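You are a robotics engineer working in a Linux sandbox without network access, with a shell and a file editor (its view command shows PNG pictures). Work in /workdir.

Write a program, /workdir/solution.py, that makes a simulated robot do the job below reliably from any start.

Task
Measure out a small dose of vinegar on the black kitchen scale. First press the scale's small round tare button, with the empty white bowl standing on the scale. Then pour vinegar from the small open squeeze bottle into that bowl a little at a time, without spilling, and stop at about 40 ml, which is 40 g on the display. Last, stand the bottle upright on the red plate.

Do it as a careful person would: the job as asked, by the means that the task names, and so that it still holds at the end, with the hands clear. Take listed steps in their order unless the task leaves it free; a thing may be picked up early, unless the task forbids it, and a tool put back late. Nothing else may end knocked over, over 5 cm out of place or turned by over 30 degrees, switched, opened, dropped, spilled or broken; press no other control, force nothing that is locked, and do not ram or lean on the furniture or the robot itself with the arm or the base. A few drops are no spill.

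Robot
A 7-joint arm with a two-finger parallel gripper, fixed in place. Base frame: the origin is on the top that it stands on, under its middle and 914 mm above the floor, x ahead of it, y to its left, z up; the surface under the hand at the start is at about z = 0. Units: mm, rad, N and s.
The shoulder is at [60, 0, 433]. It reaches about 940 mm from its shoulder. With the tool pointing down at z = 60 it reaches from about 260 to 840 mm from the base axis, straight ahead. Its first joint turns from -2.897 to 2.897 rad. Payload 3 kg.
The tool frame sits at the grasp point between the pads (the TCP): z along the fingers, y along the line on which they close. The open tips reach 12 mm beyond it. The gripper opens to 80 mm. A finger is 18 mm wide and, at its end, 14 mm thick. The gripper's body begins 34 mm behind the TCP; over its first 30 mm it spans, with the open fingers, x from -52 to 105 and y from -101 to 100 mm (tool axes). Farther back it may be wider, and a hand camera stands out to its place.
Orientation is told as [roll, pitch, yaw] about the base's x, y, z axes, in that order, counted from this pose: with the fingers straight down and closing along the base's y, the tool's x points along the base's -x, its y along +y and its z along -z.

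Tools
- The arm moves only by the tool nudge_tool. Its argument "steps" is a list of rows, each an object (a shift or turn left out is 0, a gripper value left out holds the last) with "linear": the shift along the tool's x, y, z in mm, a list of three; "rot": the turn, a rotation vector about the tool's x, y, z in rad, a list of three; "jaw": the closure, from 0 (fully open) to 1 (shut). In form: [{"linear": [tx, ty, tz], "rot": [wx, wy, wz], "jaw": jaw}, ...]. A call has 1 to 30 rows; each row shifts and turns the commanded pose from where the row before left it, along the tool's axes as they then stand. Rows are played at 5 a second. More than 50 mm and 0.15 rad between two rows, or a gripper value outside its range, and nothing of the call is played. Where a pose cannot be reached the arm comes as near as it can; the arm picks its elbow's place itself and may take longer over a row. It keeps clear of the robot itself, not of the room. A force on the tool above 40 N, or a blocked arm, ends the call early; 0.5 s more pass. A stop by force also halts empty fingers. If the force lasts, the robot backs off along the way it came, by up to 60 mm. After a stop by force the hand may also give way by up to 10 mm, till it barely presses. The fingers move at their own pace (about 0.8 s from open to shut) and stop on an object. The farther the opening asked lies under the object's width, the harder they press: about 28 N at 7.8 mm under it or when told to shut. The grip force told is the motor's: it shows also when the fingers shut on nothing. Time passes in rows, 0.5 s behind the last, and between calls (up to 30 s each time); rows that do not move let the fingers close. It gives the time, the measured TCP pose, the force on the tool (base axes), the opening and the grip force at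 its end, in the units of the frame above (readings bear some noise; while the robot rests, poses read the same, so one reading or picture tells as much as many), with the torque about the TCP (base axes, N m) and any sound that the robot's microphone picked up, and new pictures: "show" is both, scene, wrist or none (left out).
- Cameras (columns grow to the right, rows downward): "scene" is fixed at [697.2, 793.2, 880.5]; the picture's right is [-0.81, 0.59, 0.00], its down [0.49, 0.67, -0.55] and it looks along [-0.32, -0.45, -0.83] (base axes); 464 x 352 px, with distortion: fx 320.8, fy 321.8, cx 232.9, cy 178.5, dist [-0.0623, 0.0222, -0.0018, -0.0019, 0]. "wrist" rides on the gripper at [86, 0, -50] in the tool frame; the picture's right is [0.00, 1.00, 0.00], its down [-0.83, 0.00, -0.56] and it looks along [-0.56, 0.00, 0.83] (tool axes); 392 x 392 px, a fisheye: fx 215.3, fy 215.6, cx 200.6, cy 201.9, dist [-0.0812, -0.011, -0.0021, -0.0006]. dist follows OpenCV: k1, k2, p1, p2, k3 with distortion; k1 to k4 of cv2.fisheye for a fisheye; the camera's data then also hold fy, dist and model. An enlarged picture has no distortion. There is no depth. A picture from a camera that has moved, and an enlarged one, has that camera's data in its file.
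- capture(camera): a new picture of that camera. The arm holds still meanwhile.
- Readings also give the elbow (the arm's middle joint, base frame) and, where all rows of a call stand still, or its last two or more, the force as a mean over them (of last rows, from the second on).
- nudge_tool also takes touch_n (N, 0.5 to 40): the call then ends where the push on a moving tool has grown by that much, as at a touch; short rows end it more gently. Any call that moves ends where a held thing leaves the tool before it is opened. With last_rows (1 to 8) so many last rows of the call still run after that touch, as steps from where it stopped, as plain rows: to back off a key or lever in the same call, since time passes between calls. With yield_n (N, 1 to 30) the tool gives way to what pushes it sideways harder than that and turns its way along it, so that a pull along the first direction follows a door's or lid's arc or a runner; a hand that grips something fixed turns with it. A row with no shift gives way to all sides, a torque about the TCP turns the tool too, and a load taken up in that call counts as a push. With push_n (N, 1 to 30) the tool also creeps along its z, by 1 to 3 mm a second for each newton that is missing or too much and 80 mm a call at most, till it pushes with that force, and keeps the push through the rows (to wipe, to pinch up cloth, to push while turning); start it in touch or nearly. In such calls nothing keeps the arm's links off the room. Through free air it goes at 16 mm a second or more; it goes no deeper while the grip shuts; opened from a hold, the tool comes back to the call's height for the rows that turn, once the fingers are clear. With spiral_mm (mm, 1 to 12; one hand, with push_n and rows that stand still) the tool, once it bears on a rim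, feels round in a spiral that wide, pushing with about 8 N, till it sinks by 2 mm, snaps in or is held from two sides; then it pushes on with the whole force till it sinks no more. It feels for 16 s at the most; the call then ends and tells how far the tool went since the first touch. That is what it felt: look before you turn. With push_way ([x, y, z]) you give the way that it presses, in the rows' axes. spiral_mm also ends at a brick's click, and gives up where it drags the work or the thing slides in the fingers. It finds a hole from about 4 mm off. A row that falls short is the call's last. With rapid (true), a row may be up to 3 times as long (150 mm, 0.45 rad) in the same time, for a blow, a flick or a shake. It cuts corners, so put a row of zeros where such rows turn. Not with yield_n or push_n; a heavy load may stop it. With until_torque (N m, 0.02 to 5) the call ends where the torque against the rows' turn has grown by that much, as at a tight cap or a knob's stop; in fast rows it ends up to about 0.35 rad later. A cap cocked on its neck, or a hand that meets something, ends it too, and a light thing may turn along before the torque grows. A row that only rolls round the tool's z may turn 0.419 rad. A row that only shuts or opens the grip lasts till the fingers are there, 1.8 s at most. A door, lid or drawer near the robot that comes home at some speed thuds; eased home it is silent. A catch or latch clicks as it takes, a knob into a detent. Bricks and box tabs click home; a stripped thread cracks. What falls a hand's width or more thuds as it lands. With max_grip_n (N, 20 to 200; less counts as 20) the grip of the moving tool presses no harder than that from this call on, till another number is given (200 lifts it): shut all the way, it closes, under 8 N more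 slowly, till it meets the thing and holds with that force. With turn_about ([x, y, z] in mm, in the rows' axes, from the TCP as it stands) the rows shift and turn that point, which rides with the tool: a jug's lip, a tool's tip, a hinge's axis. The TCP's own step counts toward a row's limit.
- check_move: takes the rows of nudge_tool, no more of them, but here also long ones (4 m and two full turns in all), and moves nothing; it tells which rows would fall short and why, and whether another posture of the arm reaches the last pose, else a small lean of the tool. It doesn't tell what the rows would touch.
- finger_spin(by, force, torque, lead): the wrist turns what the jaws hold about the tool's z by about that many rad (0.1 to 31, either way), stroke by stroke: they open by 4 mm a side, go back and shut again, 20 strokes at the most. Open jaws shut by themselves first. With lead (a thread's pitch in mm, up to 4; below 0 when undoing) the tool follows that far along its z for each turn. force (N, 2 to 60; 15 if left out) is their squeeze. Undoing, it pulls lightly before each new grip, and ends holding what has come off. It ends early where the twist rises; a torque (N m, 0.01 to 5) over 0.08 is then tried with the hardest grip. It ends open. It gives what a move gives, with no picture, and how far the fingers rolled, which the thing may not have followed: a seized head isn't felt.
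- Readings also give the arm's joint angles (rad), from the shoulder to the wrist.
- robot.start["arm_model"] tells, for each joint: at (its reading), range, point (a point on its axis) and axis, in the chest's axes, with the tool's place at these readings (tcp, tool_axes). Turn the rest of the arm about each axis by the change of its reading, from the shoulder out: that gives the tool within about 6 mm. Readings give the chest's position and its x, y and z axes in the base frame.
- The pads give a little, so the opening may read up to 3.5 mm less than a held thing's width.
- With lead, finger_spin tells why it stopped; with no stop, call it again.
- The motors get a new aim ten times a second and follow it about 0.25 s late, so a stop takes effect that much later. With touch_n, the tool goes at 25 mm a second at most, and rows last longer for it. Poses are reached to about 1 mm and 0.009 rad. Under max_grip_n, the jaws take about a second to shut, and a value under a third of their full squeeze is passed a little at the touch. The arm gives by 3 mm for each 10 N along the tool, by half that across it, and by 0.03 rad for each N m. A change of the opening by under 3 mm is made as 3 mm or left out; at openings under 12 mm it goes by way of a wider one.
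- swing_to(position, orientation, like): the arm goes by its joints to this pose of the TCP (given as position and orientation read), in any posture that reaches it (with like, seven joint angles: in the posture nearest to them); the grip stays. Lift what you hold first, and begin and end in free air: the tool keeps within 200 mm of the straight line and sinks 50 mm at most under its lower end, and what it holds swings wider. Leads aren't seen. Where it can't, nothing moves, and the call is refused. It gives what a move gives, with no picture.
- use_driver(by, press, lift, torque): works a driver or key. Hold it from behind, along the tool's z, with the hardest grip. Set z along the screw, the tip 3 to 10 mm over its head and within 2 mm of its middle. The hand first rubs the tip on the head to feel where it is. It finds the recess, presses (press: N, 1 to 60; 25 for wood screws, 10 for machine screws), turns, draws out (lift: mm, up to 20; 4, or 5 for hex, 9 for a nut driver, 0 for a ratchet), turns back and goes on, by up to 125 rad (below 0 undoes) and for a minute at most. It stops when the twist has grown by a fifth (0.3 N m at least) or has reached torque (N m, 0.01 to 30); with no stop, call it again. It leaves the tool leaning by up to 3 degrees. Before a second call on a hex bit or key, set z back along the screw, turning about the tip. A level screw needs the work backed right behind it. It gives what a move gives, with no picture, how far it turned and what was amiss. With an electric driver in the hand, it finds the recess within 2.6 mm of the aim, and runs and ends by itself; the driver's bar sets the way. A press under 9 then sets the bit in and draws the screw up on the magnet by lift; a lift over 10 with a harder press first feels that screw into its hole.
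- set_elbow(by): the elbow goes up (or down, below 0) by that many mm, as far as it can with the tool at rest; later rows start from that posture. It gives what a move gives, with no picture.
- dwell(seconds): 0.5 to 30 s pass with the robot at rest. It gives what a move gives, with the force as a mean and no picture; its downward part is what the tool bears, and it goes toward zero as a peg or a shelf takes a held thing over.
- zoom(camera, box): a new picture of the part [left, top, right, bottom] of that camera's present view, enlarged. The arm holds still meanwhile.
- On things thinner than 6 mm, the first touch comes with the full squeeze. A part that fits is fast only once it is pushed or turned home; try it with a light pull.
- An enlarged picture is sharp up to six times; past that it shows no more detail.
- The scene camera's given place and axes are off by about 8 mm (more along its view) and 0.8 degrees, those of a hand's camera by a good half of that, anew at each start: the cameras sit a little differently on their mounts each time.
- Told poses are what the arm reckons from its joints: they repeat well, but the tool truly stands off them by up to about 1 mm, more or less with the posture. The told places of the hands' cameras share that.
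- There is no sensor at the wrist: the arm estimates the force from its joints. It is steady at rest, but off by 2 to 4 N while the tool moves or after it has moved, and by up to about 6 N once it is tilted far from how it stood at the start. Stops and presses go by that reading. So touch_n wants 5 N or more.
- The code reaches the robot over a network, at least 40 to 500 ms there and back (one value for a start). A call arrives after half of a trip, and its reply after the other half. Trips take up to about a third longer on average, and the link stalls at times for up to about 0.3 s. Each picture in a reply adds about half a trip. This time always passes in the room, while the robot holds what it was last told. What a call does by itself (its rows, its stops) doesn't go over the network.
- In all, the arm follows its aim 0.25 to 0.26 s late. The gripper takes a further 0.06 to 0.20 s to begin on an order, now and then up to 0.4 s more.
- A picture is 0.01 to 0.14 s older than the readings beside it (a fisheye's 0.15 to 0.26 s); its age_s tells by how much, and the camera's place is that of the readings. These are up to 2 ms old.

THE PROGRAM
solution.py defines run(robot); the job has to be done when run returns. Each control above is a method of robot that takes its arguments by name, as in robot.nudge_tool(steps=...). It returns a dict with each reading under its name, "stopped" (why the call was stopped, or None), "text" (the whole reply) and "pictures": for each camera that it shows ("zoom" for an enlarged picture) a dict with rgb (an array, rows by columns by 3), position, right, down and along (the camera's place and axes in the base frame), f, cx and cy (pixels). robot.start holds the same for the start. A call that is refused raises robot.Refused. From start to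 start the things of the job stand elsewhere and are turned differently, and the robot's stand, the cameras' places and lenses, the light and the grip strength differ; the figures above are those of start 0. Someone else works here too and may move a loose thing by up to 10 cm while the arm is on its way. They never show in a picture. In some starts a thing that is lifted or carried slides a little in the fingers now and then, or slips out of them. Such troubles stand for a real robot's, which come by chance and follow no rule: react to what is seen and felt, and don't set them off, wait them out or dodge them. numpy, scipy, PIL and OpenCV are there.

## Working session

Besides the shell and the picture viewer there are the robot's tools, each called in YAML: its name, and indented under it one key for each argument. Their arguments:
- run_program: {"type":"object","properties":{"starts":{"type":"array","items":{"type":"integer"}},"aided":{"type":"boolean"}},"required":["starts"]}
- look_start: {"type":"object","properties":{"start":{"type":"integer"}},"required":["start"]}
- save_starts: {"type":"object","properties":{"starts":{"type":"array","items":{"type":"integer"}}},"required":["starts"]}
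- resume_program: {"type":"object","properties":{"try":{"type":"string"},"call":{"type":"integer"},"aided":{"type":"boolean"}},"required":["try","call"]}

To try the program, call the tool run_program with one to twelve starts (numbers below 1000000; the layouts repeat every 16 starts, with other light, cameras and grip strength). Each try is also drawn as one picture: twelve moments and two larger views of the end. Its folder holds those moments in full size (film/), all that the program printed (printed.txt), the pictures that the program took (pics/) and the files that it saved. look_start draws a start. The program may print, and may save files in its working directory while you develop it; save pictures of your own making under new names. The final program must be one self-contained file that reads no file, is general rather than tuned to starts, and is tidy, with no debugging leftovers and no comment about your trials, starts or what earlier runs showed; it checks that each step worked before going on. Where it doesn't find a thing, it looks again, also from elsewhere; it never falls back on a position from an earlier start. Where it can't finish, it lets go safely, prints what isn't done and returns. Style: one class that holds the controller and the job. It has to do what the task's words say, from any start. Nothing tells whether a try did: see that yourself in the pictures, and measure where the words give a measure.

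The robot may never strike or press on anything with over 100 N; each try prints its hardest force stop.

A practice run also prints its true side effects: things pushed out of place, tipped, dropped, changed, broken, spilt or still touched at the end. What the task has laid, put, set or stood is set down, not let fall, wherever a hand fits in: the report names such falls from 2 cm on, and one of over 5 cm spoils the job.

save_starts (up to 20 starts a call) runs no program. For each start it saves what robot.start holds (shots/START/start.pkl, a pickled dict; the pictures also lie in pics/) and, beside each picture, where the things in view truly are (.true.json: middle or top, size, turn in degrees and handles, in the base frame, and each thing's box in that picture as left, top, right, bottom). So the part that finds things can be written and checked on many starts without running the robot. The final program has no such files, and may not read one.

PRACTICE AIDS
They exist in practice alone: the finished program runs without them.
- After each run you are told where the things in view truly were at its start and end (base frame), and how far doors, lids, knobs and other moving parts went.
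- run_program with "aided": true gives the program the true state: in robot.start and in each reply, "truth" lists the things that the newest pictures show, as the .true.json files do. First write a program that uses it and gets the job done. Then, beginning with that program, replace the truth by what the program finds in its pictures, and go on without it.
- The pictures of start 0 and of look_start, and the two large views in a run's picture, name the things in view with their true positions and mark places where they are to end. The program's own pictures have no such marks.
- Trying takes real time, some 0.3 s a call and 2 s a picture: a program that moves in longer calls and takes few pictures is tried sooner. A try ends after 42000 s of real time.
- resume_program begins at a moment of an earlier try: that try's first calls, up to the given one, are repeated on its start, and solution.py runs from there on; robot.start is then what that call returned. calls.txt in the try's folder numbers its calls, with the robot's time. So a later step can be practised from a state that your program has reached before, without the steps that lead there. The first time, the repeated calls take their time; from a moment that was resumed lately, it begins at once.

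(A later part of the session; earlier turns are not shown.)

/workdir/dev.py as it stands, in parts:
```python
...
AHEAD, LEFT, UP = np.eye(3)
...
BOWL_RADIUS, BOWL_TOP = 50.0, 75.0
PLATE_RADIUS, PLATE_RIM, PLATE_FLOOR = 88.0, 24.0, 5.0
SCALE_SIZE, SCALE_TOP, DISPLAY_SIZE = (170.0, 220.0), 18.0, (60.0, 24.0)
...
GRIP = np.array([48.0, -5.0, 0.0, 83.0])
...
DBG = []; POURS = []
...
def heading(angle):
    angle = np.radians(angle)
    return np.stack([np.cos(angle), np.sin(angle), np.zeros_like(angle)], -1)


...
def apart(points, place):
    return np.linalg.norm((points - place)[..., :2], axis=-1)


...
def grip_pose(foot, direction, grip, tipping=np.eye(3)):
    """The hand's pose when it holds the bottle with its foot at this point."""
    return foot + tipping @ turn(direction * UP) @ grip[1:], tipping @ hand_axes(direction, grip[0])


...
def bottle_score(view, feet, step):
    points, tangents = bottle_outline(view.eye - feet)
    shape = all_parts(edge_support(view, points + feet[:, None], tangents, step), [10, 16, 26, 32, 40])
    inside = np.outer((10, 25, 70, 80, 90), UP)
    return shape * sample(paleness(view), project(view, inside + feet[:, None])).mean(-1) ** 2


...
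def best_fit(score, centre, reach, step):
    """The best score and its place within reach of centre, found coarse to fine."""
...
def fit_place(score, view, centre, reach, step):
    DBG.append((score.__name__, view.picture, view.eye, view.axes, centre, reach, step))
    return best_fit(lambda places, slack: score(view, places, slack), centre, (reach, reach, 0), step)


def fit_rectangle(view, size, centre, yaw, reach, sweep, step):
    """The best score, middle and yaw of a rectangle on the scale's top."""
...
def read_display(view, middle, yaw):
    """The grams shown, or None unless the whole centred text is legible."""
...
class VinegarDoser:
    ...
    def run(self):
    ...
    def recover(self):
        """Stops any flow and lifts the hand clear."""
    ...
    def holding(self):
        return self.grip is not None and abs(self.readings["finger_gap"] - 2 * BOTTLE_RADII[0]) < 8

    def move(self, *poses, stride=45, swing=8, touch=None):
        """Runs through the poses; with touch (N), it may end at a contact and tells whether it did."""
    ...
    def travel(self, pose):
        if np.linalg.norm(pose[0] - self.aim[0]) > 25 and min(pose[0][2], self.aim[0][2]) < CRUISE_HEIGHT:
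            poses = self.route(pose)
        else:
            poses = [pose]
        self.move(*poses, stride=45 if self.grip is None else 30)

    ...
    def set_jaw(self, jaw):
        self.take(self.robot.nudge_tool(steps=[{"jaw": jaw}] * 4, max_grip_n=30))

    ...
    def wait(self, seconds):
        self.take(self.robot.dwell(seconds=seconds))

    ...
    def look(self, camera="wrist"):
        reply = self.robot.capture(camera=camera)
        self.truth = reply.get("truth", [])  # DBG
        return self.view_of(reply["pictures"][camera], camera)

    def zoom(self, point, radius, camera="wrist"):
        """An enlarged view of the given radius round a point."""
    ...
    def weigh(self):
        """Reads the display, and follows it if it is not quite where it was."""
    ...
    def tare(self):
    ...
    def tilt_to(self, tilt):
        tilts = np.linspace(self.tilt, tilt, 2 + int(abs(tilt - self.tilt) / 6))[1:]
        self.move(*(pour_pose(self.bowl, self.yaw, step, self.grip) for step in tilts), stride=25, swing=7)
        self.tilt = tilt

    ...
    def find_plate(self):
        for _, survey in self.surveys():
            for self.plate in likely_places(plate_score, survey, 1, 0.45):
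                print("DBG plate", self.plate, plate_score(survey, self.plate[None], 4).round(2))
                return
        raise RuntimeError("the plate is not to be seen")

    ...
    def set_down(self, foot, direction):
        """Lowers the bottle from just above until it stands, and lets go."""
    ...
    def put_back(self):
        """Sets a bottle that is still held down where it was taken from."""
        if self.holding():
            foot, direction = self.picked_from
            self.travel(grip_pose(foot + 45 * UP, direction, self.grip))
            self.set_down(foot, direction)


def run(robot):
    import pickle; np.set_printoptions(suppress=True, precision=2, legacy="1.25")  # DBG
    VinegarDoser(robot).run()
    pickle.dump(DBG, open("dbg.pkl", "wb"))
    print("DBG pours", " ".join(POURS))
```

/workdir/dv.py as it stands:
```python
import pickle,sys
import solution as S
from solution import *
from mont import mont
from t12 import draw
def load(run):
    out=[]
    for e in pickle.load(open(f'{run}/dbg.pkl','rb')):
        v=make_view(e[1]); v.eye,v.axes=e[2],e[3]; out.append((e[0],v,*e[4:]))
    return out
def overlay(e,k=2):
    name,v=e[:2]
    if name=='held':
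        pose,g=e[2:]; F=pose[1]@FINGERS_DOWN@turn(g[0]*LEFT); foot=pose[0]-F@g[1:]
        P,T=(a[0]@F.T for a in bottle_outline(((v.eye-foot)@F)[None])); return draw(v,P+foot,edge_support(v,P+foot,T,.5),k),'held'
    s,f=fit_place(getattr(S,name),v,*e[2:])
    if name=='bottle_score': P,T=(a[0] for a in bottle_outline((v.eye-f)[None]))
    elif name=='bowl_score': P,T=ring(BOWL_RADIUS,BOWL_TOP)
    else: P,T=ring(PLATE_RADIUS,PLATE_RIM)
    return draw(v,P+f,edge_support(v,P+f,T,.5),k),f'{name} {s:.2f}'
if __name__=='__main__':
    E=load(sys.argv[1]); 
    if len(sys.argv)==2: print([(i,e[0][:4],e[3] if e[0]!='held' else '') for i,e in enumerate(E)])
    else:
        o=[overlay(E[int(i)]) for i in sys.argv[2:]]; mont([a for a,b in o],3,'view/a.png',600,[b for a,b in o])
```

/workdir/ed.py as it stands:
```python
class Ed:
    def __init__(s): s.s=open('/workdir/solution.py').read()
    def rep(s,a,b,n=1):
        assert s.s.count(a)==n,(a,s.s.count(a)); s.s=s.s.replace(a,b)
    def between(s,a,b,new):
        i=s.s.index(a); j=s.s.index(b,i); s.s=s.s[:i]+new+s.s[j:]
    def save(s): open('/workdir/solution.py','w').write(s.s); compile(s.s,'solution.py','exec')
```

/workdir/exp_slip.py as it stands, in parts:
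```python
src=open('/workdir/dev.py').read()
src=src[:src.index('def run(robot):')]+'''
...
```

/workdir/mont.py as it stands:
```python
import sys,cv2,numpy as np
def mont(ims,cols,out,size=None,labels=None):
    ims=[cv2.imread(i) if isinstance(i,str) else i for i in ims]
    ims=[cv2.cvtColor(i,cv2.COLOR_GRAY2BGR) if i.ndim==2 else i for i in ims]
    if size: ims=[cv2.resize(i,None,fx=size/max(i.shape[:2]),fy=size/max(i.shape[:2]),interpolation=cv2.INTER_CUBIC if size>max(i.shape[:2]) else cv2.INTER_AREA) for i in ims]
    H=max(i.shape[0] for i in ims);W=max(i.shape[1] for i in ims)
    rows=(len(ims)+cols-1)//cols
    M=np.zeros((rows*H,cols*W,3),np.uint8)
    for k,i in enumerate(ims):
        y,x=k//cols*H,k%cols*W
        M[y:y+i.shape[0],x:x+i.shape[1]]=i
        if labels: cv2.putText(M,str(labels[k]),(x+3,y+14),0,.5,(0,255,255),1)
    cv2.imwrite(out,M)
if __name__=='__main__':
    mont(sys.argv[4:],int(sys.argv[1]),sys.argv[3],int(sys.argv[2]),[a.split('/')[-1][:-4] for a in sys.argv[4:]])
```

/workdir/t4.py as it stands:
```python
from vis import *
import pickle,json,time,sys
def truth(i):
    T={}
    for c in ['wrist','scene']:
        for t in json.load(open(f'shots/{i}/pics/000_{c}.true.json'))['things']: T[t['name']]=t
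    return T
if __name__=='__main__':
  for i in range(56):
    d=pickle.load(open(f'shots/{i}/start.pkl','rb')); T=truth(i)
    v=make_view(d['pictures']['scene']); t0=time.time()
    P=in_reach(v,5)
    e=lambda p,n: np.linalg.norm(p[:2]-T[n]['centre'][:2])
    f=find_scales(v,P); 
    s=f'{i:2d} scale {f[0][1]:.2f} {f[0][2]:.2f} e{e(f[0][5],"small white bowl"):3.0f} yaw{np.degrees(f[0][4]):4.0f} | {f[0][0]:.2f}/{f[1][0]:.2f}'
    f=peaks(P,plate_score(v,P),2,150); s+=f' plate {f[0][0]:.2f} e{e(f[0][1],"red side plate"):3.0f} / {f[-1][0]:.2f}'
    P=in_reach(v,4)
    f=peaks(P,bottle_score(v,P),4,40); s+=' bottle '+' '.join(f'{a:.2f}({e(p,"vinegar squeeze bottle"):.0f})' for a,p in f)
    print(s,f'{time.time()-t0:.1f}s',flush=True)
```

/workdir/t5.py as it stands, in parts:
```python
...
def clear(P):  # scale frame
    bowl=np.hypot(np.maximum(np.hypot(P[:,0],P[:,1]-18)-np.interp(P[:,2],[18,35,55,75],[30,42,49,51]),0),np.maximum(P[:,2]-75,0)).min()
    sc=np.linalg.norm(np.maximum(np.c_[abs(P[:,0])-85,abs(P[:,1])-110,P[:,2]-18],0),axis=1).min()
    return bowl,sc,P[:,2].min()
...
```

View /workdir/view/a.png

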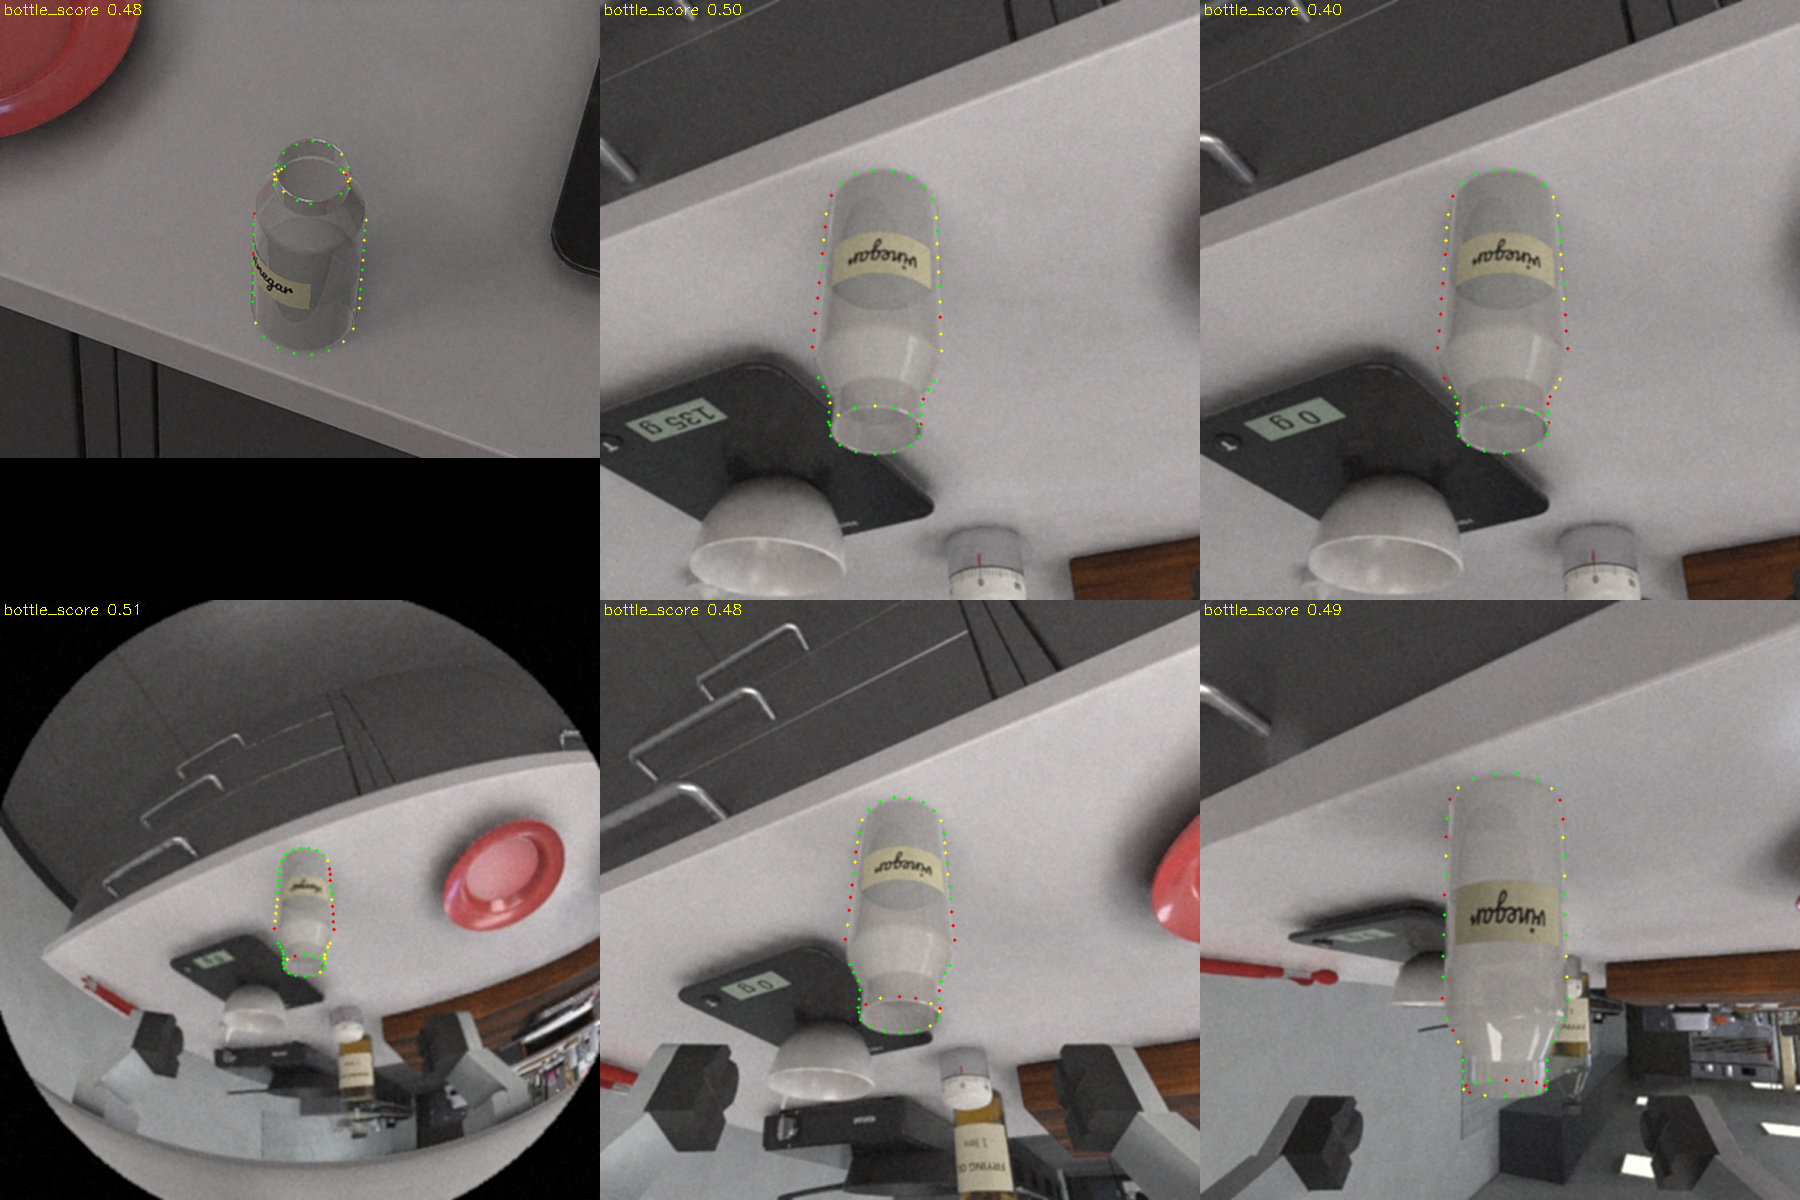

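```bash
cd /workdir && cat > t25.py <<'EOF'
from dv import *
from t4 import truth
import glob
from multiprocessing import Pool
def job(run):
    E=load(run); n=int(run.split('start')[1]); T=truth(n); B=np.array(T['vinegar squeeze bottle']['centre'])*[1,1,0]; P=np.array(T['red side plate']['centre'])*[1,1,0]
    out=[]
    for i,e in enumerate(E):
        if e[0]=='bottle_score' and e[3] in (24,30,3):
            s,f=fit_place(S.bottle_score,e[1],*e[2:])
            kind='T' if min(apart(f,B),apart(f,P))<35 else 'F'
            row=lambda f:[float(best_fit(lambda p,sl:bottle_score(e[1],p,k),f,(1.5,1.5,0),1.5)[0]) for k in (.375,1.2,2,3)]
            out.append((kind+str(e[3]),run,i,row(f)))
            if kind=='T' and e[3]!=24:
                for d in (60*heading(np.arange(0,360,90.))):
                    s,g=fit_place(S.bottle_score,e[1],f+d,min(e[3],24),1.5); out.append(('D'+str(e[3]),run,i,row(g)))
    return out
if __name__=='__main__':
    R=sum(Pool(6).map(job,sorted(glob.glob('runs/01[0456]_*'))),[])
    for k in ('T24','F24','T30','F30','D30','T3','D3'):
        A=np.array([r[3] for r in R if r[0]==k])
        if len(A): print(k,len(A)); print(np.percentile(A,[0,2,10,50,90,98,100],axis=0).T.round(2))
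EOF
nproc; time python3 t25.py
```

```text
2
T24 28
[[0.45 0.46 0.52 0.63 0.77 0.83 0.85]
 [0.45 0.46 0.52 0.63 0.77 0.83 0.85]
 [0.43 0.43 0.47 0.58 0.81 0.86 0.88]
 [0.34 0.35 0.41 0.59 0.79 0.84 0.86]]
F24 31
[[0.13 0.14 0.17 0.24 0.31 0.38 0.41]
 [0.13 0.14 0.17 0.24 0.31 0.38 0.41]
 [0.13 0.14 0.19 0.24 0.4  0.41 0.41]
 [0.16 0.16 0.19 0.25 0.38 0.45 0.46]]
T30 120
[[0.4  0.47 0.52 0.67 0.81 0.84 0.87]
 [0.4  0.47 0.52 0.67 0.81 0.84 0.87]
 [0.47 0.49 0.56 0.67 0.78 0.81 0.84]
 [0.5  0.53 0.58 0.67 0.75 0.79 0.84]]
D30 480
[[0.04 0.05 0.09 0.15 0.22 0.31 0.37]
 [0.04 0.05 0.09 0.15 0.22 0.31 0.37]
 [0.03 0.05 0.08 0.15 0.23 0.34 0.4 ]
 [0.03 0.05 0.07 0.15 0.24 0.34 0.4 ]]
T3 27
[[0.42 0.45 0.49 0.57 0.66 0.66 0.66]
 [0.42 0.45 0.49 0.57 0.66 0.66 0.66]
 [0.46 0.46 0.48 0.56 0.6  0.65 0.67]
 [0.42 0.44 0.47 0.53 0.6  0.63 0.67]]
D3 108
[[0.01 0.02 0.02 0.05 0.09 0.14 0.15]
 [0.01 0.02 0.02 0.05 0.1  0.14 0.15]
 [0.01 0.02 0.02 0.04 0.09 0.14 0.16]
 [0.01 0.01 0.02 0.04 0.09 0.12 0.19]]
real	0m27.081s
user	0m52.256s
sys	0m0.956s
```

```bash
cd /workdir && python3 - <<'EOF'
from ed import Ed
e=Ed()
e.between("    def recover(self)","    # Moving",'''    def recover(self):
        """Stops any flow, sets down a bottle that has slid too far, and lifts an empty hand clear."""
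        try:
            if self.holding() and self.tilt:
                self.tilt_to(0)
            self.wait(1)
            if not self.holding():
                self.release()
            elif not self.holding_well():
                self.put_back()
        except (RuntimeError, self.robot.Refused) as trouble:
            print("Trouble:", trouble)

''')
e.between("    def holding(self)","    def move(",'''    def holding(self):
        return self.grip is not None and 28 < self.readings["finger_gap"] < 58

    def holding_well(self):
        """Whether the fingers still have the bottle by its body, much as they took it."""
        return self.holding() and self.readings["finger_gap"] > 43 and abs(self.grip - GRIP).max() < 16

''')
e.rep('''        self.grip = None
        self.set_jaw(0.0)''','''        self.grip, self.tilt = None, 0.0
        self.set_jaw(0.0)''')
e.between("    def weigh(self)","    def tare(self)",'''    def weigh(self):
        """Reads the display. If it is not legible where it was, it is sought in the whole picture."""
        middle, yaw = self.display, self.yaw
        for reach in (3, 9, 9):
            view = self.zoom(middle + SCALE_TOP * UP, 42 + reach)
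            score, middle, yaw = fit_rectangle(view, DISPLAY_SIZE, middle, yaw, reach, reach / 2, 1.5)
            if reach > 4 or score < 0.7: print("DBG display", round(score, 2), middle.round(1), round(yaw, 1))
            grams = read_display(view, middle, yaw) if score > 0.4 else None
            if grams is not None:
                shift, self.display, self.yaw = apart(middle, self.display), middle, yaw
                if shift > 10:
                    raise RuntimeError("the scale has moved")
                return grams
            _, middle, yaw = fit_rectangle(self.look(), DISPLAY_SIZE, self.display, self.yaw, 120, 25, 3)
        raise RuntimeError("the display cannot be read")

''')
e.rep("            self.display = self.display + self.bowl - expected\n","")
e.between("        if score > 0.39:\n            self.bottle = np.r_","    def bottle_guesses",'''        if score < 0.33 or apart(place, self.bowl) < 2 * BOWL_RADIUS:
            return False
        self.bottle = np.r_[place[:2], PLATE_FLOOR if apart(place, self.plate) < PLATE_RADIUS else 0]
        return True

''')
e.rep("[:2] if score > 0.39)","[:2] if score > 0.35)")
e.rep('''        if not self.holding():
            raise RuntimeError("the fingers did not close on the bottle")''','''        if not self.holding_well():
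            raise RuntimeError("the fingers did not close on the bottle")''')
e.rep("(18, 9, 3, 21), 1.5)","(18, 9, 3, 27), 1.5)")
e.rep('''            self.grip = grip
        return slid''','''            self.grip = grip
        if not self.holding_well():
            raise RuntimeError("the bottle has slid too far in the fingers")
        return slid''')
e.between("    def set_down(","        print(\"DBG set down\"",'''    def set_down(self, foot, direction):
        """Lowers the bottle until its foot touches, and lets go."""
        heights = (45, 8) if self.holding_well() else (45,)
        self.move(*(grip_pose(foot + height * UP, direction, self.grip) for height in heights), stride=12)
        if not self.move(grip_pose(foot - 10 * UP, direction, self.grip), stride=1.5, touch=6):
            raise RuntimeError("the bottle's foot met nothing")
''')
e.rep("self.travel(grip_pose(foot + 45 * UP, direction, self.grip))\n            self.set_down","self.travel(grip_pose(foot + 60 * UP, direction, self.grip))\n            self.set_down")
e.save()
EOF
cp solution.py dev.py
cat > exp_dist.py <<'EOF'
# test harness: corrupts what the program remembers, as if a thing had been moved
src=open('/workdir/dev.py').read()
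src=src[:src.index('def run(robot):')]+'''
class T(VinegarDoser):
    once=set()
    def first(s,k):
        if k in s.once: return False
        s.once.add(k); return True
    def find_bottle(s):
        if s.mode==0 and s.first("fb"): s.bottle=s.bottle+95*heading(200.); print("## bottle prior off")
        if s.mode==3 and s.first("fb"): s.bottle=s.bottle+200*heading(200.); print("## bottle prior far off")
        super().find_bottle()
    def grip_heading(s,foot,grip,obs):
        if s.mode==0 and s.grip is None and s.first("gh"): foot+=70*heading(300.); print("## bottle moved before grasp")
        if s.mode in(0,1) and s.grip is not None and s.first("gp"): s.plate=s.plate+95*heading(30.+200*s.mode); print("## plate moved")
        return super().grip_heading(foot,grip,obs)
    def hover_over_bowl(s):
        if s.mode==1 and s.first("hb"): d=80*heading(250.); s.bowl=s.bowl+d; s.display=s.display+d; s.yaw+=10; print("## scale moved")
        super().hover_over_bowl()
    def press_axes(s):
        if s.mode==2 and s.first("pa"): print("## no room"); return None
        if s.mode==1 and s.first("pa"): s.display=s.display+60*heading(180.); print("## scale moved before press")
        return super().press_axes()
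    def holding_well(s):
        if s.mode==3 and s.grip is not None:
            if s.tilt>75 and s.first("hw"): s.bad=True; print("## slid too far")
            if getattr(s,"bad",False): return False
        return super().holding_well()
    def release(s):
        s.bad=False; super().release()
def run(robot):
    import pickle; np.set_printoptions(suppress=True, precision=2, legacy="1.25")
    d=T(robot); T.once=set()
    d.find_plate(); P=np.array([[318,474],[500,124],[258,392],[291,538]]); d.mode=int(np.linalg.norm(P-d.plate[:2],axis=1).argmin()); print("## mode",d.mode)
    d.run()
    pickle.dump(DBG, open("dbg.pkl", "wb"))
    print("DBG pours", " ".join(POURS))
'''
open('/workdir/solution.py','w').write(src)
EOF
python3 exp_dist.py
```

```text
(no output)
```

run_program:
  starts: [28,29,26,25]
  aided: true

```text
start 28: the program ran to its end; ended at 255 s after 166 calls; force stops 0; side effects: none; picture: runs/018_start28/film.png
truly, at the start (base frame, mm): kitchen scale tare button middle [631.0, 628.0, 19.0], slid to -0.0 (shut 0.0, open 2.0); vinegar squeeze bottle middle [497.0, 364.0, 58.0], turned -6.0 degrees; small white bowl middle [517.0, 655.0, 46.0], turned 45.0 degrees; red side plate middle [318.0, 474.0, 14.0], turned -72.0 degrees; kitchen tongs middle [-140.0, 524.0, 98.0], turned 45.0 degrees; kitchen tongs arm middle [-162.0, 537.0, 98.0], turned to -0.0 degrees (shut 0.0, open 7.0)
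truly, at the end (base frame, mm): kitchen scale tare button middle [632.0, 629.0, 19.0], slid to -0.0 (shut 0.0, open 2.0); vinegar squeeze bottle middle [319.0, 475.0, 63.0], turned 17.0 degrees; small white bowl middle [517.0, 655.0, 46.0], turned 45.0 degrees; red side plate middle [318.0, 474.0, 14.0], turned -72.0 degrees; kitchen scale middle [531.0, 643.0, 9.0], turned 49.0 degrees; dial middle [325.0, 721.0, 48.0], turned to 0.0 degrees (shut 0.0, open 355.0); kitchen timer middle [325.0, 721.0, 17.0], turned 35.0 degrees
truly, parts that move: kitchen scale tare button slides from 0 (shut) to 2 (open) mm: -0 at the start, -0 to 1.2 on the way, -0 at the end; kitchen tongs arm turns from 0 (shut) to 7 (open) degrees: -0 at the start, -0 to -0 on the way, -0 at the end; dial turns from 0 (shut) to 355 (open) degrees: 0 at the start, 0 to 0 on the way, 0 at the end; pan unit top drawer slides from 0 (shut) to 460 (open) mm: 0 at the start, 0 to 0 on the way, 0 at the end; induction plate heat dial turns from 210 (shut) to 0 (open) degrees: 210 at the start, 210 to 210 on the way, 210 at the end
DBG plate [316. 460.   0.] [1.]
## mode 0
DBG plate [316. 460.   0.] [1.]
DBG bottle scene 24 0.33 [494.6 351.1   0. ]
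DBG bottle scene 24 0.18 [120.2 879.1   0. ]
DBG bottle scene 24 0.19 [177.5 808.    0. ]
DBG bottle scene 24 0.21 [325.8 696.    0. ]
DBG bottle scene 24 0.18 [302.4 736.6   0. ]
DBG bottle wrist 24 0.78 [487.4 362.6   0. ]
DBG scale 0.68 0.68 [0.92, 0.33] [512. 644.   0.] [590.9 578.    0. ] 47.5
DBG display 1.0 [590.9 579.9   0. ] 48.9 1.0
DBG display 0.99 [601.8 581.    0. ] 48.9 1.0
DBG display 0.98 [601.8 590.7   0. ] 48.9 1.03
DBG calib [ -8.24  -0.24  -0.03  -0.16  -0.01  -0.09 596.05 586.42  49.08] 0.15 0.33
DBG bowl 0.67 [520.95 652.35   0.  ]
## bottle prior off
DBG bottle wrist 30 0.09 [422.1 351.9   0. ]
DBG bottle wrist 30 0.61 [497.  362.9   0. ]
DBG room -50 113
DBG press [ 0.1  0.5 -2.9] click [-0.5, 0.1, 3.8]
The scale is tared.
DBG bottle wrist 30 0.57 [498.5 364.    0. ]
DBG plate 0.89 [321. 471.   0.]
## bottle moved before grasp
DBG bottle wrist 30 0.18 [507.6 322.5   0. ]
DBG bottle wrist 30 0.62 [497.4 362.5   0. ]
DBG bottle wrist 30 0.62 [496.2 364.4   0. ]
DBG bottle wrist 3 0.51 [497.4 364.4   0. ]
DBG grip 70 48.8 23.4
   DBG truth [-4.3  0.7 82.9] 1 0.2
DBG bowl 0.8 [518.95 653.35   0.  ]
   DBG truth [-4.2  0.  82. ] 1 0.2
## plate moved
DBG sight plate 0.86 [317.27 474.5    0.  ]
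DBG sight plate 0.79 [318.27 475.5    0.  ]
   DBG truth [-4.7 -0.2 82.1] 1 0.3
DBG sight plate 0.75 [317.27 477.5    0.  ]
   DBG truth [-4.6  0.6 82.5] 1 0.3
DBG set down [ 0.9  0.  -0.1]
DBG bottle wrist 30 0.6 [320.9 473.6   5. ]
DBG sight plate 0.86 [318.27 474.5    0.  ]
Done: 40 g are in the bowl and the bottle stands on the plate.
DBG pours 86.0/7 88.0/14 90.0/23 92.0/31 93.0/36 93.3/40

start 29: the program ran to its end; ended at 274 s after 193 calls; force stops 0; side effects: none; picture: runs/018_start29/film.png
truly, at the start (base frame, mm): kitchen scale tare button middle [791.0, -2.0, 19.0], slid to -0.0 (shut 0.0, open 2.0); vinegar squeeze bottle middle [447.0, -64.0, 58.0], turned 51.0 degrees; small white bowl middle [729.0, 98.0, 46.0], turned 0.0 degrees; red side plate middle [500.0, 124.0, 14.0], turned 102.0 degrees; kitchen tongs middle [172.0, 470.0, 98.0], turned 0.0 degrees; kitchen tongs arm middle [165.0, 495.0, 98.0], turned to -0.0 degrees (shut 0.0, open 7.0); lid middle [675.0, 460.0, 264.0], turned 0.0 degrees; chicken cutlet middle [164.0, 591.0, 75.0]
truly, at the end (base frame, mm): kitchen scale tare button middle [791.0, -2.0, 19.0], slid to -0.0 (shut 0.0, open 2.0); vinegar squeeze bottle middle [501.0, 129.0, 63.0], turned 77.0 degrees; small white bowl middle [729.0, 98.0, 46.0], turned 0.0 degrees; red side plate middle [500.0, 124.0, 14.0], turned 102.0 degrees; kitchen scale middle [730.0, 80.0, 9.0], turned 4.0 degrees; dial middle [640.0, 280.0, 48.0], turned to 0.0 degrees (shut 0.0, open 355.0); kitchen timer middle [640.0, 280.0, 17.0], turned -10.0 degrees
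truly, parts that move: kitchen scale tare button slides from 0 (shut) to 2 (open) mm: -0 at the start, -0 to 0.9 on the way, -0 at the end; kitchen tongs arm turns from 0 (shut) to 7 (open) degrees: -0 at the start, -0 to -0 on the way, -0 at the end; dial turns from 0 (shut) to 355 (open) degrees: 0 at the start, 0 to 0 on the way, 0 at the end; pan unit top drawer slides from 0 (shut) to 460 (open) mm: 0 at the start, 0 to 0 on the way, 0 at the end; induction plate heat dial turns from 210 (shut) to 0 (open) degrees: 210 at the start, 210 to 210 on the way, 210 at the end
DBG plate [484. 108.   0.] [0.99]
## mode 1
DBG plate [484. 108.   0.] [0.99]
DBG bottle scene 24 0.54 [434.9 -79.6   0. ]
DBG bottle scene 24 0.21 [710.2 567.6   0. ]
DBG bottle scene 24 0.25 [596.6 389.5   0. ]
DBG bottle scene 24 0.17 [711.6 535.8   0. ]
DBG bottle scene 24 0.34 [619.9 295.5   0. ]
DBG scale 0.57 0.54 [0.89, 0.32] [716.  92.   0.] [741.1 -11.8   0. ] 2.3
DBG display 0.99 [740.3  -9.6   0. ] 3.7 1.03
DBG display 0.99 [739.6  -2.5   0. ] 3.7 1.03
DBG display 0.98 [733.2  -4.3   0. ] 3.8 1.0
DBG calib [  1.01   0.54   2.69  -0.43   0.28  -0.08 736.22  -7.5    3.74] 0.23 0.41
DBG bowl 0.73 [730.81  92.78   0.  ]
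DBG bottle wrist 30 0.74 [448. -65.   0.]
## scale moved before press
DBG room -50 109
DBG display 0.15 [675.8  -9.7   0. ] 2.3
DBG display 0.99 [735.8  -8.2   0. ] 3.7
Trouble: the scale has moved
DBG plate [484. 108.   0.] [0.99]
DBG scale 0.57 0.69 [0.92, 0.36] [728.  96.   0.] [734.1  -8.3   0. ] 3.3
DBG display 0.99 [736.3  -7.6   0. ] 4.0 1.0
DBG display 1.0 [736.3  -8.    0. ] 4.0 1.0
DBG display 1.0 [736.3  -8.    0. ] 3.3 1.0
DBG calib [  1.08   1.81   3.05  -0.1    0.2   -0.03 736.4   -7.81   3.77] 0.07 0.13
DBG bowl 0.71 [729.93  92.47   0.  ]
DBG bottle wrist 30 0.76 [448.  -65.8   0. ]
DBG room -50 169
DBG press [-0.6 -0.3 -2.3] click [-3.5, -1.5, 3.9]
The scale is tared.
DBG bottle wrist 30 0.76 [448.4 -65.4   0. ]
DBG plate 0.66 [504. 122.   0.]
DBG bottle wrist 30 0.71 [446.5 -66.5   0. ]
DBG bottle wrist 3 0.54 [448.4 -62.8   0. ]
DBG grip 70 48.8 29.9
   DBG truth [-7.1 -0.3 82.7] 0 0.2
## scale moved
DBG bowl 0.67 [728.07  92.79   0.  ]
DBG bowl 0.8 [728.57  95.29   0.  ]
   DBG truth [-8.2 -0.3 81.8] 0 0.2
DBG display 0.0 [703.4 -88.6   0. ] 9.5
DBG display 1.0 [736.4  -6.5   0. ] 3.7
Trouble: the scale has moved
DBG bowl 0.81 [728.07  93.79   0.  ]
   DBG truth [-7.8 -0.6 83.1] 0 0.2
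## plate moved
DBG sight plate 0.69 [502.94 122.23   0.  ]
DBG sight plate 0.97 [500.94 125.23   0.  ]
   DBG truth [-8.2 -0.3 82.6] 0 0.1
DBG sight plate 0.78 [500.94 126.23   0.  ]
   DBG truth [-7.7  0.1 81.8] 0 0.0
DBG set down [ 0.2  1.3 -0.3]
DBG bottle wrist 30 0.74 [501.3 127.9   5. ]
DBG sight plate 0.84 [501.94 123.23   0.  ]
Done: 40 g are in the bowl and the bottle stands on the plate.
DBG pours 84.0/5 86.0/12 88.0/20 90.0/29 91.4/36 91.7/40

start 26: the program ran to its end; ended at 246 s after 181 calls; force stops 0; side effects: none; picture: runs/018_start26/film.png
truly, at the start (base frame, mm): kitchen scale tare button middle [561.0, 558.0, 19.0], slid to -0.0 (shut 0.0, open 2.0); vinegar squeeze bottle middle [458.0, 370.0, 58.0], turned 90.0 degrees; small white bowl middle [446.0, 584.0, 46.0], turned 45.0 degrees; red side plate middle [258.0, 392.0, 14.0], turned -57.0 degrees; dial middle [255.0, 650.0, 48.0], turned to 0.0 degrees (shut 0.0, open 355.0); kitchen timer middle [255.0, 650.0, 17.0], turned 35.0 degrees
truly, at the end (base frame, mm): kitchen scale tare button middle [561.0, 558.0, 19.0], slid to -0.0 (shut 0.0, open 2.0); vinegar squeeze bottle middle [260.0, 393.0, 63.0], turned 110.0 degrees; small white bowl middle [446.0, 584.0, 46.0], turned 45.0 degrees; red side plate middle [258.0, 392.0, 14.0], turned -57.0 degrees; kitchen scale middle [460.0, 573.0, 9.0], turned 49.0 degrees; dial middle [255.0, 650.0, 48.0], turned to 0.0 degrees (shut 0.0, open 355.0); kitchen timer middle [255.0, 650.0, 17.0], turned 35.0 degrees
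truly, parts that move: kitchen scale tare button slides from 0 (shut) to 2 (open) mm: -0 at the start, -0 to 0.9 on the way, -0 at the end; dial turns from 0 (shut) to 355 (open) degrees: 0 at the start, 0 to 0 on the way, 0 at the end; pan unit top drawer slides from 0 (shut) to 460 (open) mm: 0 at the start, 0 to 0 on the way, 0 at the end; induction plate heat dial turns from 210 (shut) to 0 (open) degrees: 210 at the start, 210 to 210 on the way, 210 at the end
DBG plate [256. 384.   0.] [0.99]
## mode 2
DBG plate [256. 384.   0.] [0.99]
DBG bottle scene 24 0.47 [459.  362.6   0. ]
DBG bottle scene 24 0.28 [-88.5 230.2   0. ]
DBG bottle scene 24 0.25 [176.  716.1   0. ]
DBG bottle scene 24 0.25 [239.5 656.5   0. ]
DBG bottle scene 24 0.22 [134.5 742.    0. ]
DBG scale 0.75 0.6 [0.9, 0.3] [448. 576.   0.] [526.5 505.9   0. ] 47.6
DBG display 0.96 [523.9 509.3   0. ] 49.1 1.0
DBG display 0.99 [532.5 514.9   0. ] 49.0 1.03
DBG display 0.98 [528.4 522.    0. ] 49.0 1.03
DBG calib [ -7.96   1.89   4.3   -0.38  -0.23  -0.04 525.76 516.1   48.65] 0.13 0.26
DBG bowl 0.69 [449.19 583.13   0.  ]
DBG bottle wrist 30 0.66 [459.8 370.5   0. ]
## no room
DBG bottle wrist 30 0.68 [460.1 370.9   0. ]
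DBG sight plate 0.94 [262. 392.   0.]
DBG bottle wrist 30 0.67 [459.8 370.9   0. ]
DBG plate 0.94 [262. 392.   0.]
DBG bottle wrist 30 0.63 [459.  371.6   0. ]
DBG bottle wrist 3 0.39 [458.6 371.2   0. ]
DBG grip 70 49.5 28.2
   DBG truth [-3.4  0.4 83. ] 0 0.2
DBG sight plate 0.79 [259. 393.   0.]
   DBG truth [-3.2  0.1 82.7] 0 0.1
DBG sight plate 0.74 [257. 394.   0.]
   DBG truth [-4.3  0.1 82. ] 0 0.1
DBG set down [-0.2  0.9 -0.4]
DBG bottle wrist 30 0.63 [261.2 391.9   5. ]
DBG sight plate 0.86 [259. 393.   0.]
DBG room -50 211
DBG press [ 0.3  0.2 -2.2] click [-1.2, -0.9, 3.8]
The scale is tared.
DBG bottle wrist 30 0.65 [260.5 393.    5. ]
DBG plate 0.86 [260. 393.   0.]
DBG bottle wrist 30 0.68 [260.1 392.6   5. ]
DBG bottle wrist 3 0.58 [260.5 393.    5. ]
DBG grip 70 49.5 28.4
   DBG truth [-3.8  0.4 82.7] 0 0.4
DBG bowl 0.77 [447.69 582.13   0.  ]
   DBG truth [-4.2  0.5 82.3] 0 0.2
DBG sight plate 0.79 [259. 393.   0.]
   DBG truth [-3.8 -0.5 82.1] 0 0.2
DBG sight plate 0.74 [257. 394.   0.]
   DBG truth [-4.  -0.2 82.3] 0 0.2
DBG set down [-0.1  0.5 -0.1]
DBG bottle wrist 30 0.66 [260.1 392.6   5. ]
DBG sight plate 0.86 [259. 392.   0.]
Done: 39 g are in the bowl and the bottle stands on the plate.
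DBG pours 84.0/6 86.0/10 88.0/18 90.0/26 92.0/35 92.3/39

start 25: the program ran to its end; ended at 158 s after 137 calls; force stops 0; side effects: vinegar squeezer tipped; spilled 31 ml or g; vinegar squeezer was dropped, not set down; something was spilt; picture: runs/018_start25/film.png
truly, at the start (base frame, mm): kitchen scale tare button middle [631.0, 628.0, 19.0], slid to -0.0 (shut 0.0, open 2.0); vinegar squeeze bottle middle [334.0, 370.0, 58.0], turned 67.0 degrees; small white bowl middle [517.0, 655.0, 46.0], turned 45.0 degrees; red side plate middle [291.0, 538.0, 14.0], turned 54.0 degrees; lid middle [223.0, 873.0, 264.0], turned 45.0 degrees; kitchen tongs middle [-140.0, 524.0, 98.0], turned 45.0 degrees; dial middle [325.0, 721.0, 48.0], turned to 0.0 degrees (shut 0.0, open 355.0); kitchen tongs arm middle [-162.0, 537.0, 98.0], turned to -0.0 degrees (shut 0.0, open 7.0); kitchen timer middle [325.0, 721.0, 17.0], turned 35.0 degrees; frying oil bottle middle [223.0, 873.0, 134.0], turned 45.0 degrees
truly, at the end (base frame, mm): kitchen scale tare button middle [631.0, 628.0, 19.0], slid to -0.0 (shut 0.0, open 2.0); vinegar squeeze bottle middle [405.0, 393.0, 24.0], turned 111.0 degrees; small white bowl middle [517.0, 655.0, 46.0], turned 45.0 degrees; red side plate middle [291.0, 538.0, 14.0], turned 54.0 degrees
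truly, parts that move: kitchen scale tare button slides from 0 (shut) to 2 (open) mm: -0 at the start, -0 to 1.9 on the way, -0 at the end; dial turns from 0 (shut) to 355 (open) degrees: 0 at the start, 0 to 0 on the way, 0 at the end; kitchen tongs arm turns from 0 (shut) to 7 (open) degrees: -0 at the start, -0 to -0 on the way, -0 at the end; pan unit top drawer slides from 0 (shut) to 460 (open) mm: 0 at the start, 0 to 0 on the way, 0 at the end
 [199.5 801.5   0. ]
DBG bottle scene 24 0.15 [267.  529.9   0. ]
DBG bottle wrist 24 0.19 [154.6 872.9   0. ]
DBG bottle wrist 24 0.16 [713.  589.9   0. ]
DBG bottle scene 24 0.25 [462.6 296.9   0. ]
DBG bottle scene 24 0.28 [306.6 640.9   0. ]
DBG bottle scene 24 0.23 [168.1 871.6   0. ]
DBG bottle scene 24 0.19 [332.8 711.6   0. ]
DBG bottle scene 24 0.23 [319.8 768.2   0. ]
DBG bottle wrist 24 0.12 [666.6 424.4   0. ]
DBG bottle scene 24 0.18 [-105.   901.8    0. ]
DBG bottle scene 24 0.12 [-83.8 786.8   0. ]
DBG bottle scene 24 0.2 [167.4 874.2   0. ]
DBG bottle scene 24 0.16 [332. 712.   0.]
DBG bottle scene 24 0.19 [303.  836.4   0. ]
DBG bottle wrist 24 0.26 [368.9 412.5   0. ]
DBG move [ 412. -247.  340.] 382.0 60.7  [1.361, -1.553, -0.976, 3.033, -0.981, 1.611, 0.824] [-1.7, 1.7, -0.2]
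Trouble: the arm did not get there (out of reach)
DBG move [406. 260. 229.] 184.3 77.6  [1.484, -1.422, -1.136, 2.985, -1.15, 1.443, 0.531] [-3.1, 0.2, 0.1]
Trouble: the arm did not get there (out of reach)
DBG bottle wrist 30 0.09 [312.9 370.1   0. ]
DBG bottle wrist 30 0.14 [422.8 412.8   0. ]
DBG bottle scene 24 0.19 [423.2 498.6   0. ]
DBG bottle scene 24 0.2 [389.8 568.    0. ]
DBG bottle scene 24 0.24 [167.9 872.5   0. ]
DBG bottle scene 24 0.16 [228.2 496.8   0. ]
DBG bottle scene 24 0.21 [303.8 829.6   0. ]
DBG bottle wrist 24 0.2 [453.9 799.    0. ]
DBG bottle scene 24 0.18 [102.  861.8   0. ]
DBG bottle scene 24 0.31 [126.5 917.8   0. ]
DBG bottle scene 24 0.19 [167.8 849.4   0. ]
DBG bottle scene 24 0.22 [135.2 805.1   0. ]
DBG bottle scene 24 0.2 [214.  770.6   0. ]
DBG bottle wrist 24 0.18 [145.4 909.6   0. ]
DBG bottle wrist 24 0.2 [564.6 438.1   0. ]
DBG bottle scene 24 0.24 [462.6 297.2   0. ]
DBG bottle scene 24 0.23 [386.6 379.8   0. ]
DBG bottle scene 24 0.19 [323.1 751.4   0. ]
DBG bottle scene 24 0.16 [-40. 327.   0.]
DBG bottle scene 24 0.22 [167.6 873.6   0. ]
DBG bottle wrist 24 0.11 [666.6 424.    0. ]
DBG bottle scene 24 0.16 [-105.8  901.2    0. ]
DBG bottle scene 24 0.17 [303. 832.   0.]
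DBG bottle scene 24 0.17 [325.6 713.4   0. ]
DBG bottle scene 24 0.2 [322.4 751.    0. ]
DBG bottle scene 24 0.15 [421.1 502.6   0. ]
DBG bottle wrist 24 0.27 [365.9 411.4   0. ]
DBG bottle wrist 24 0.19 [185.2 894.2   0. ]
DBG move [ 412. -247.  340.] 380.2 60.3  [1.351, -1.555, -0.981, 3.032, -0.979, 1.609, 0.819] [-3.0, 1.4, 0.1]
Trouble: the arm did not get there (out of reach)
Not done: pour 40 g of vinegar; stand the bottle on the plate
DBG pours
```

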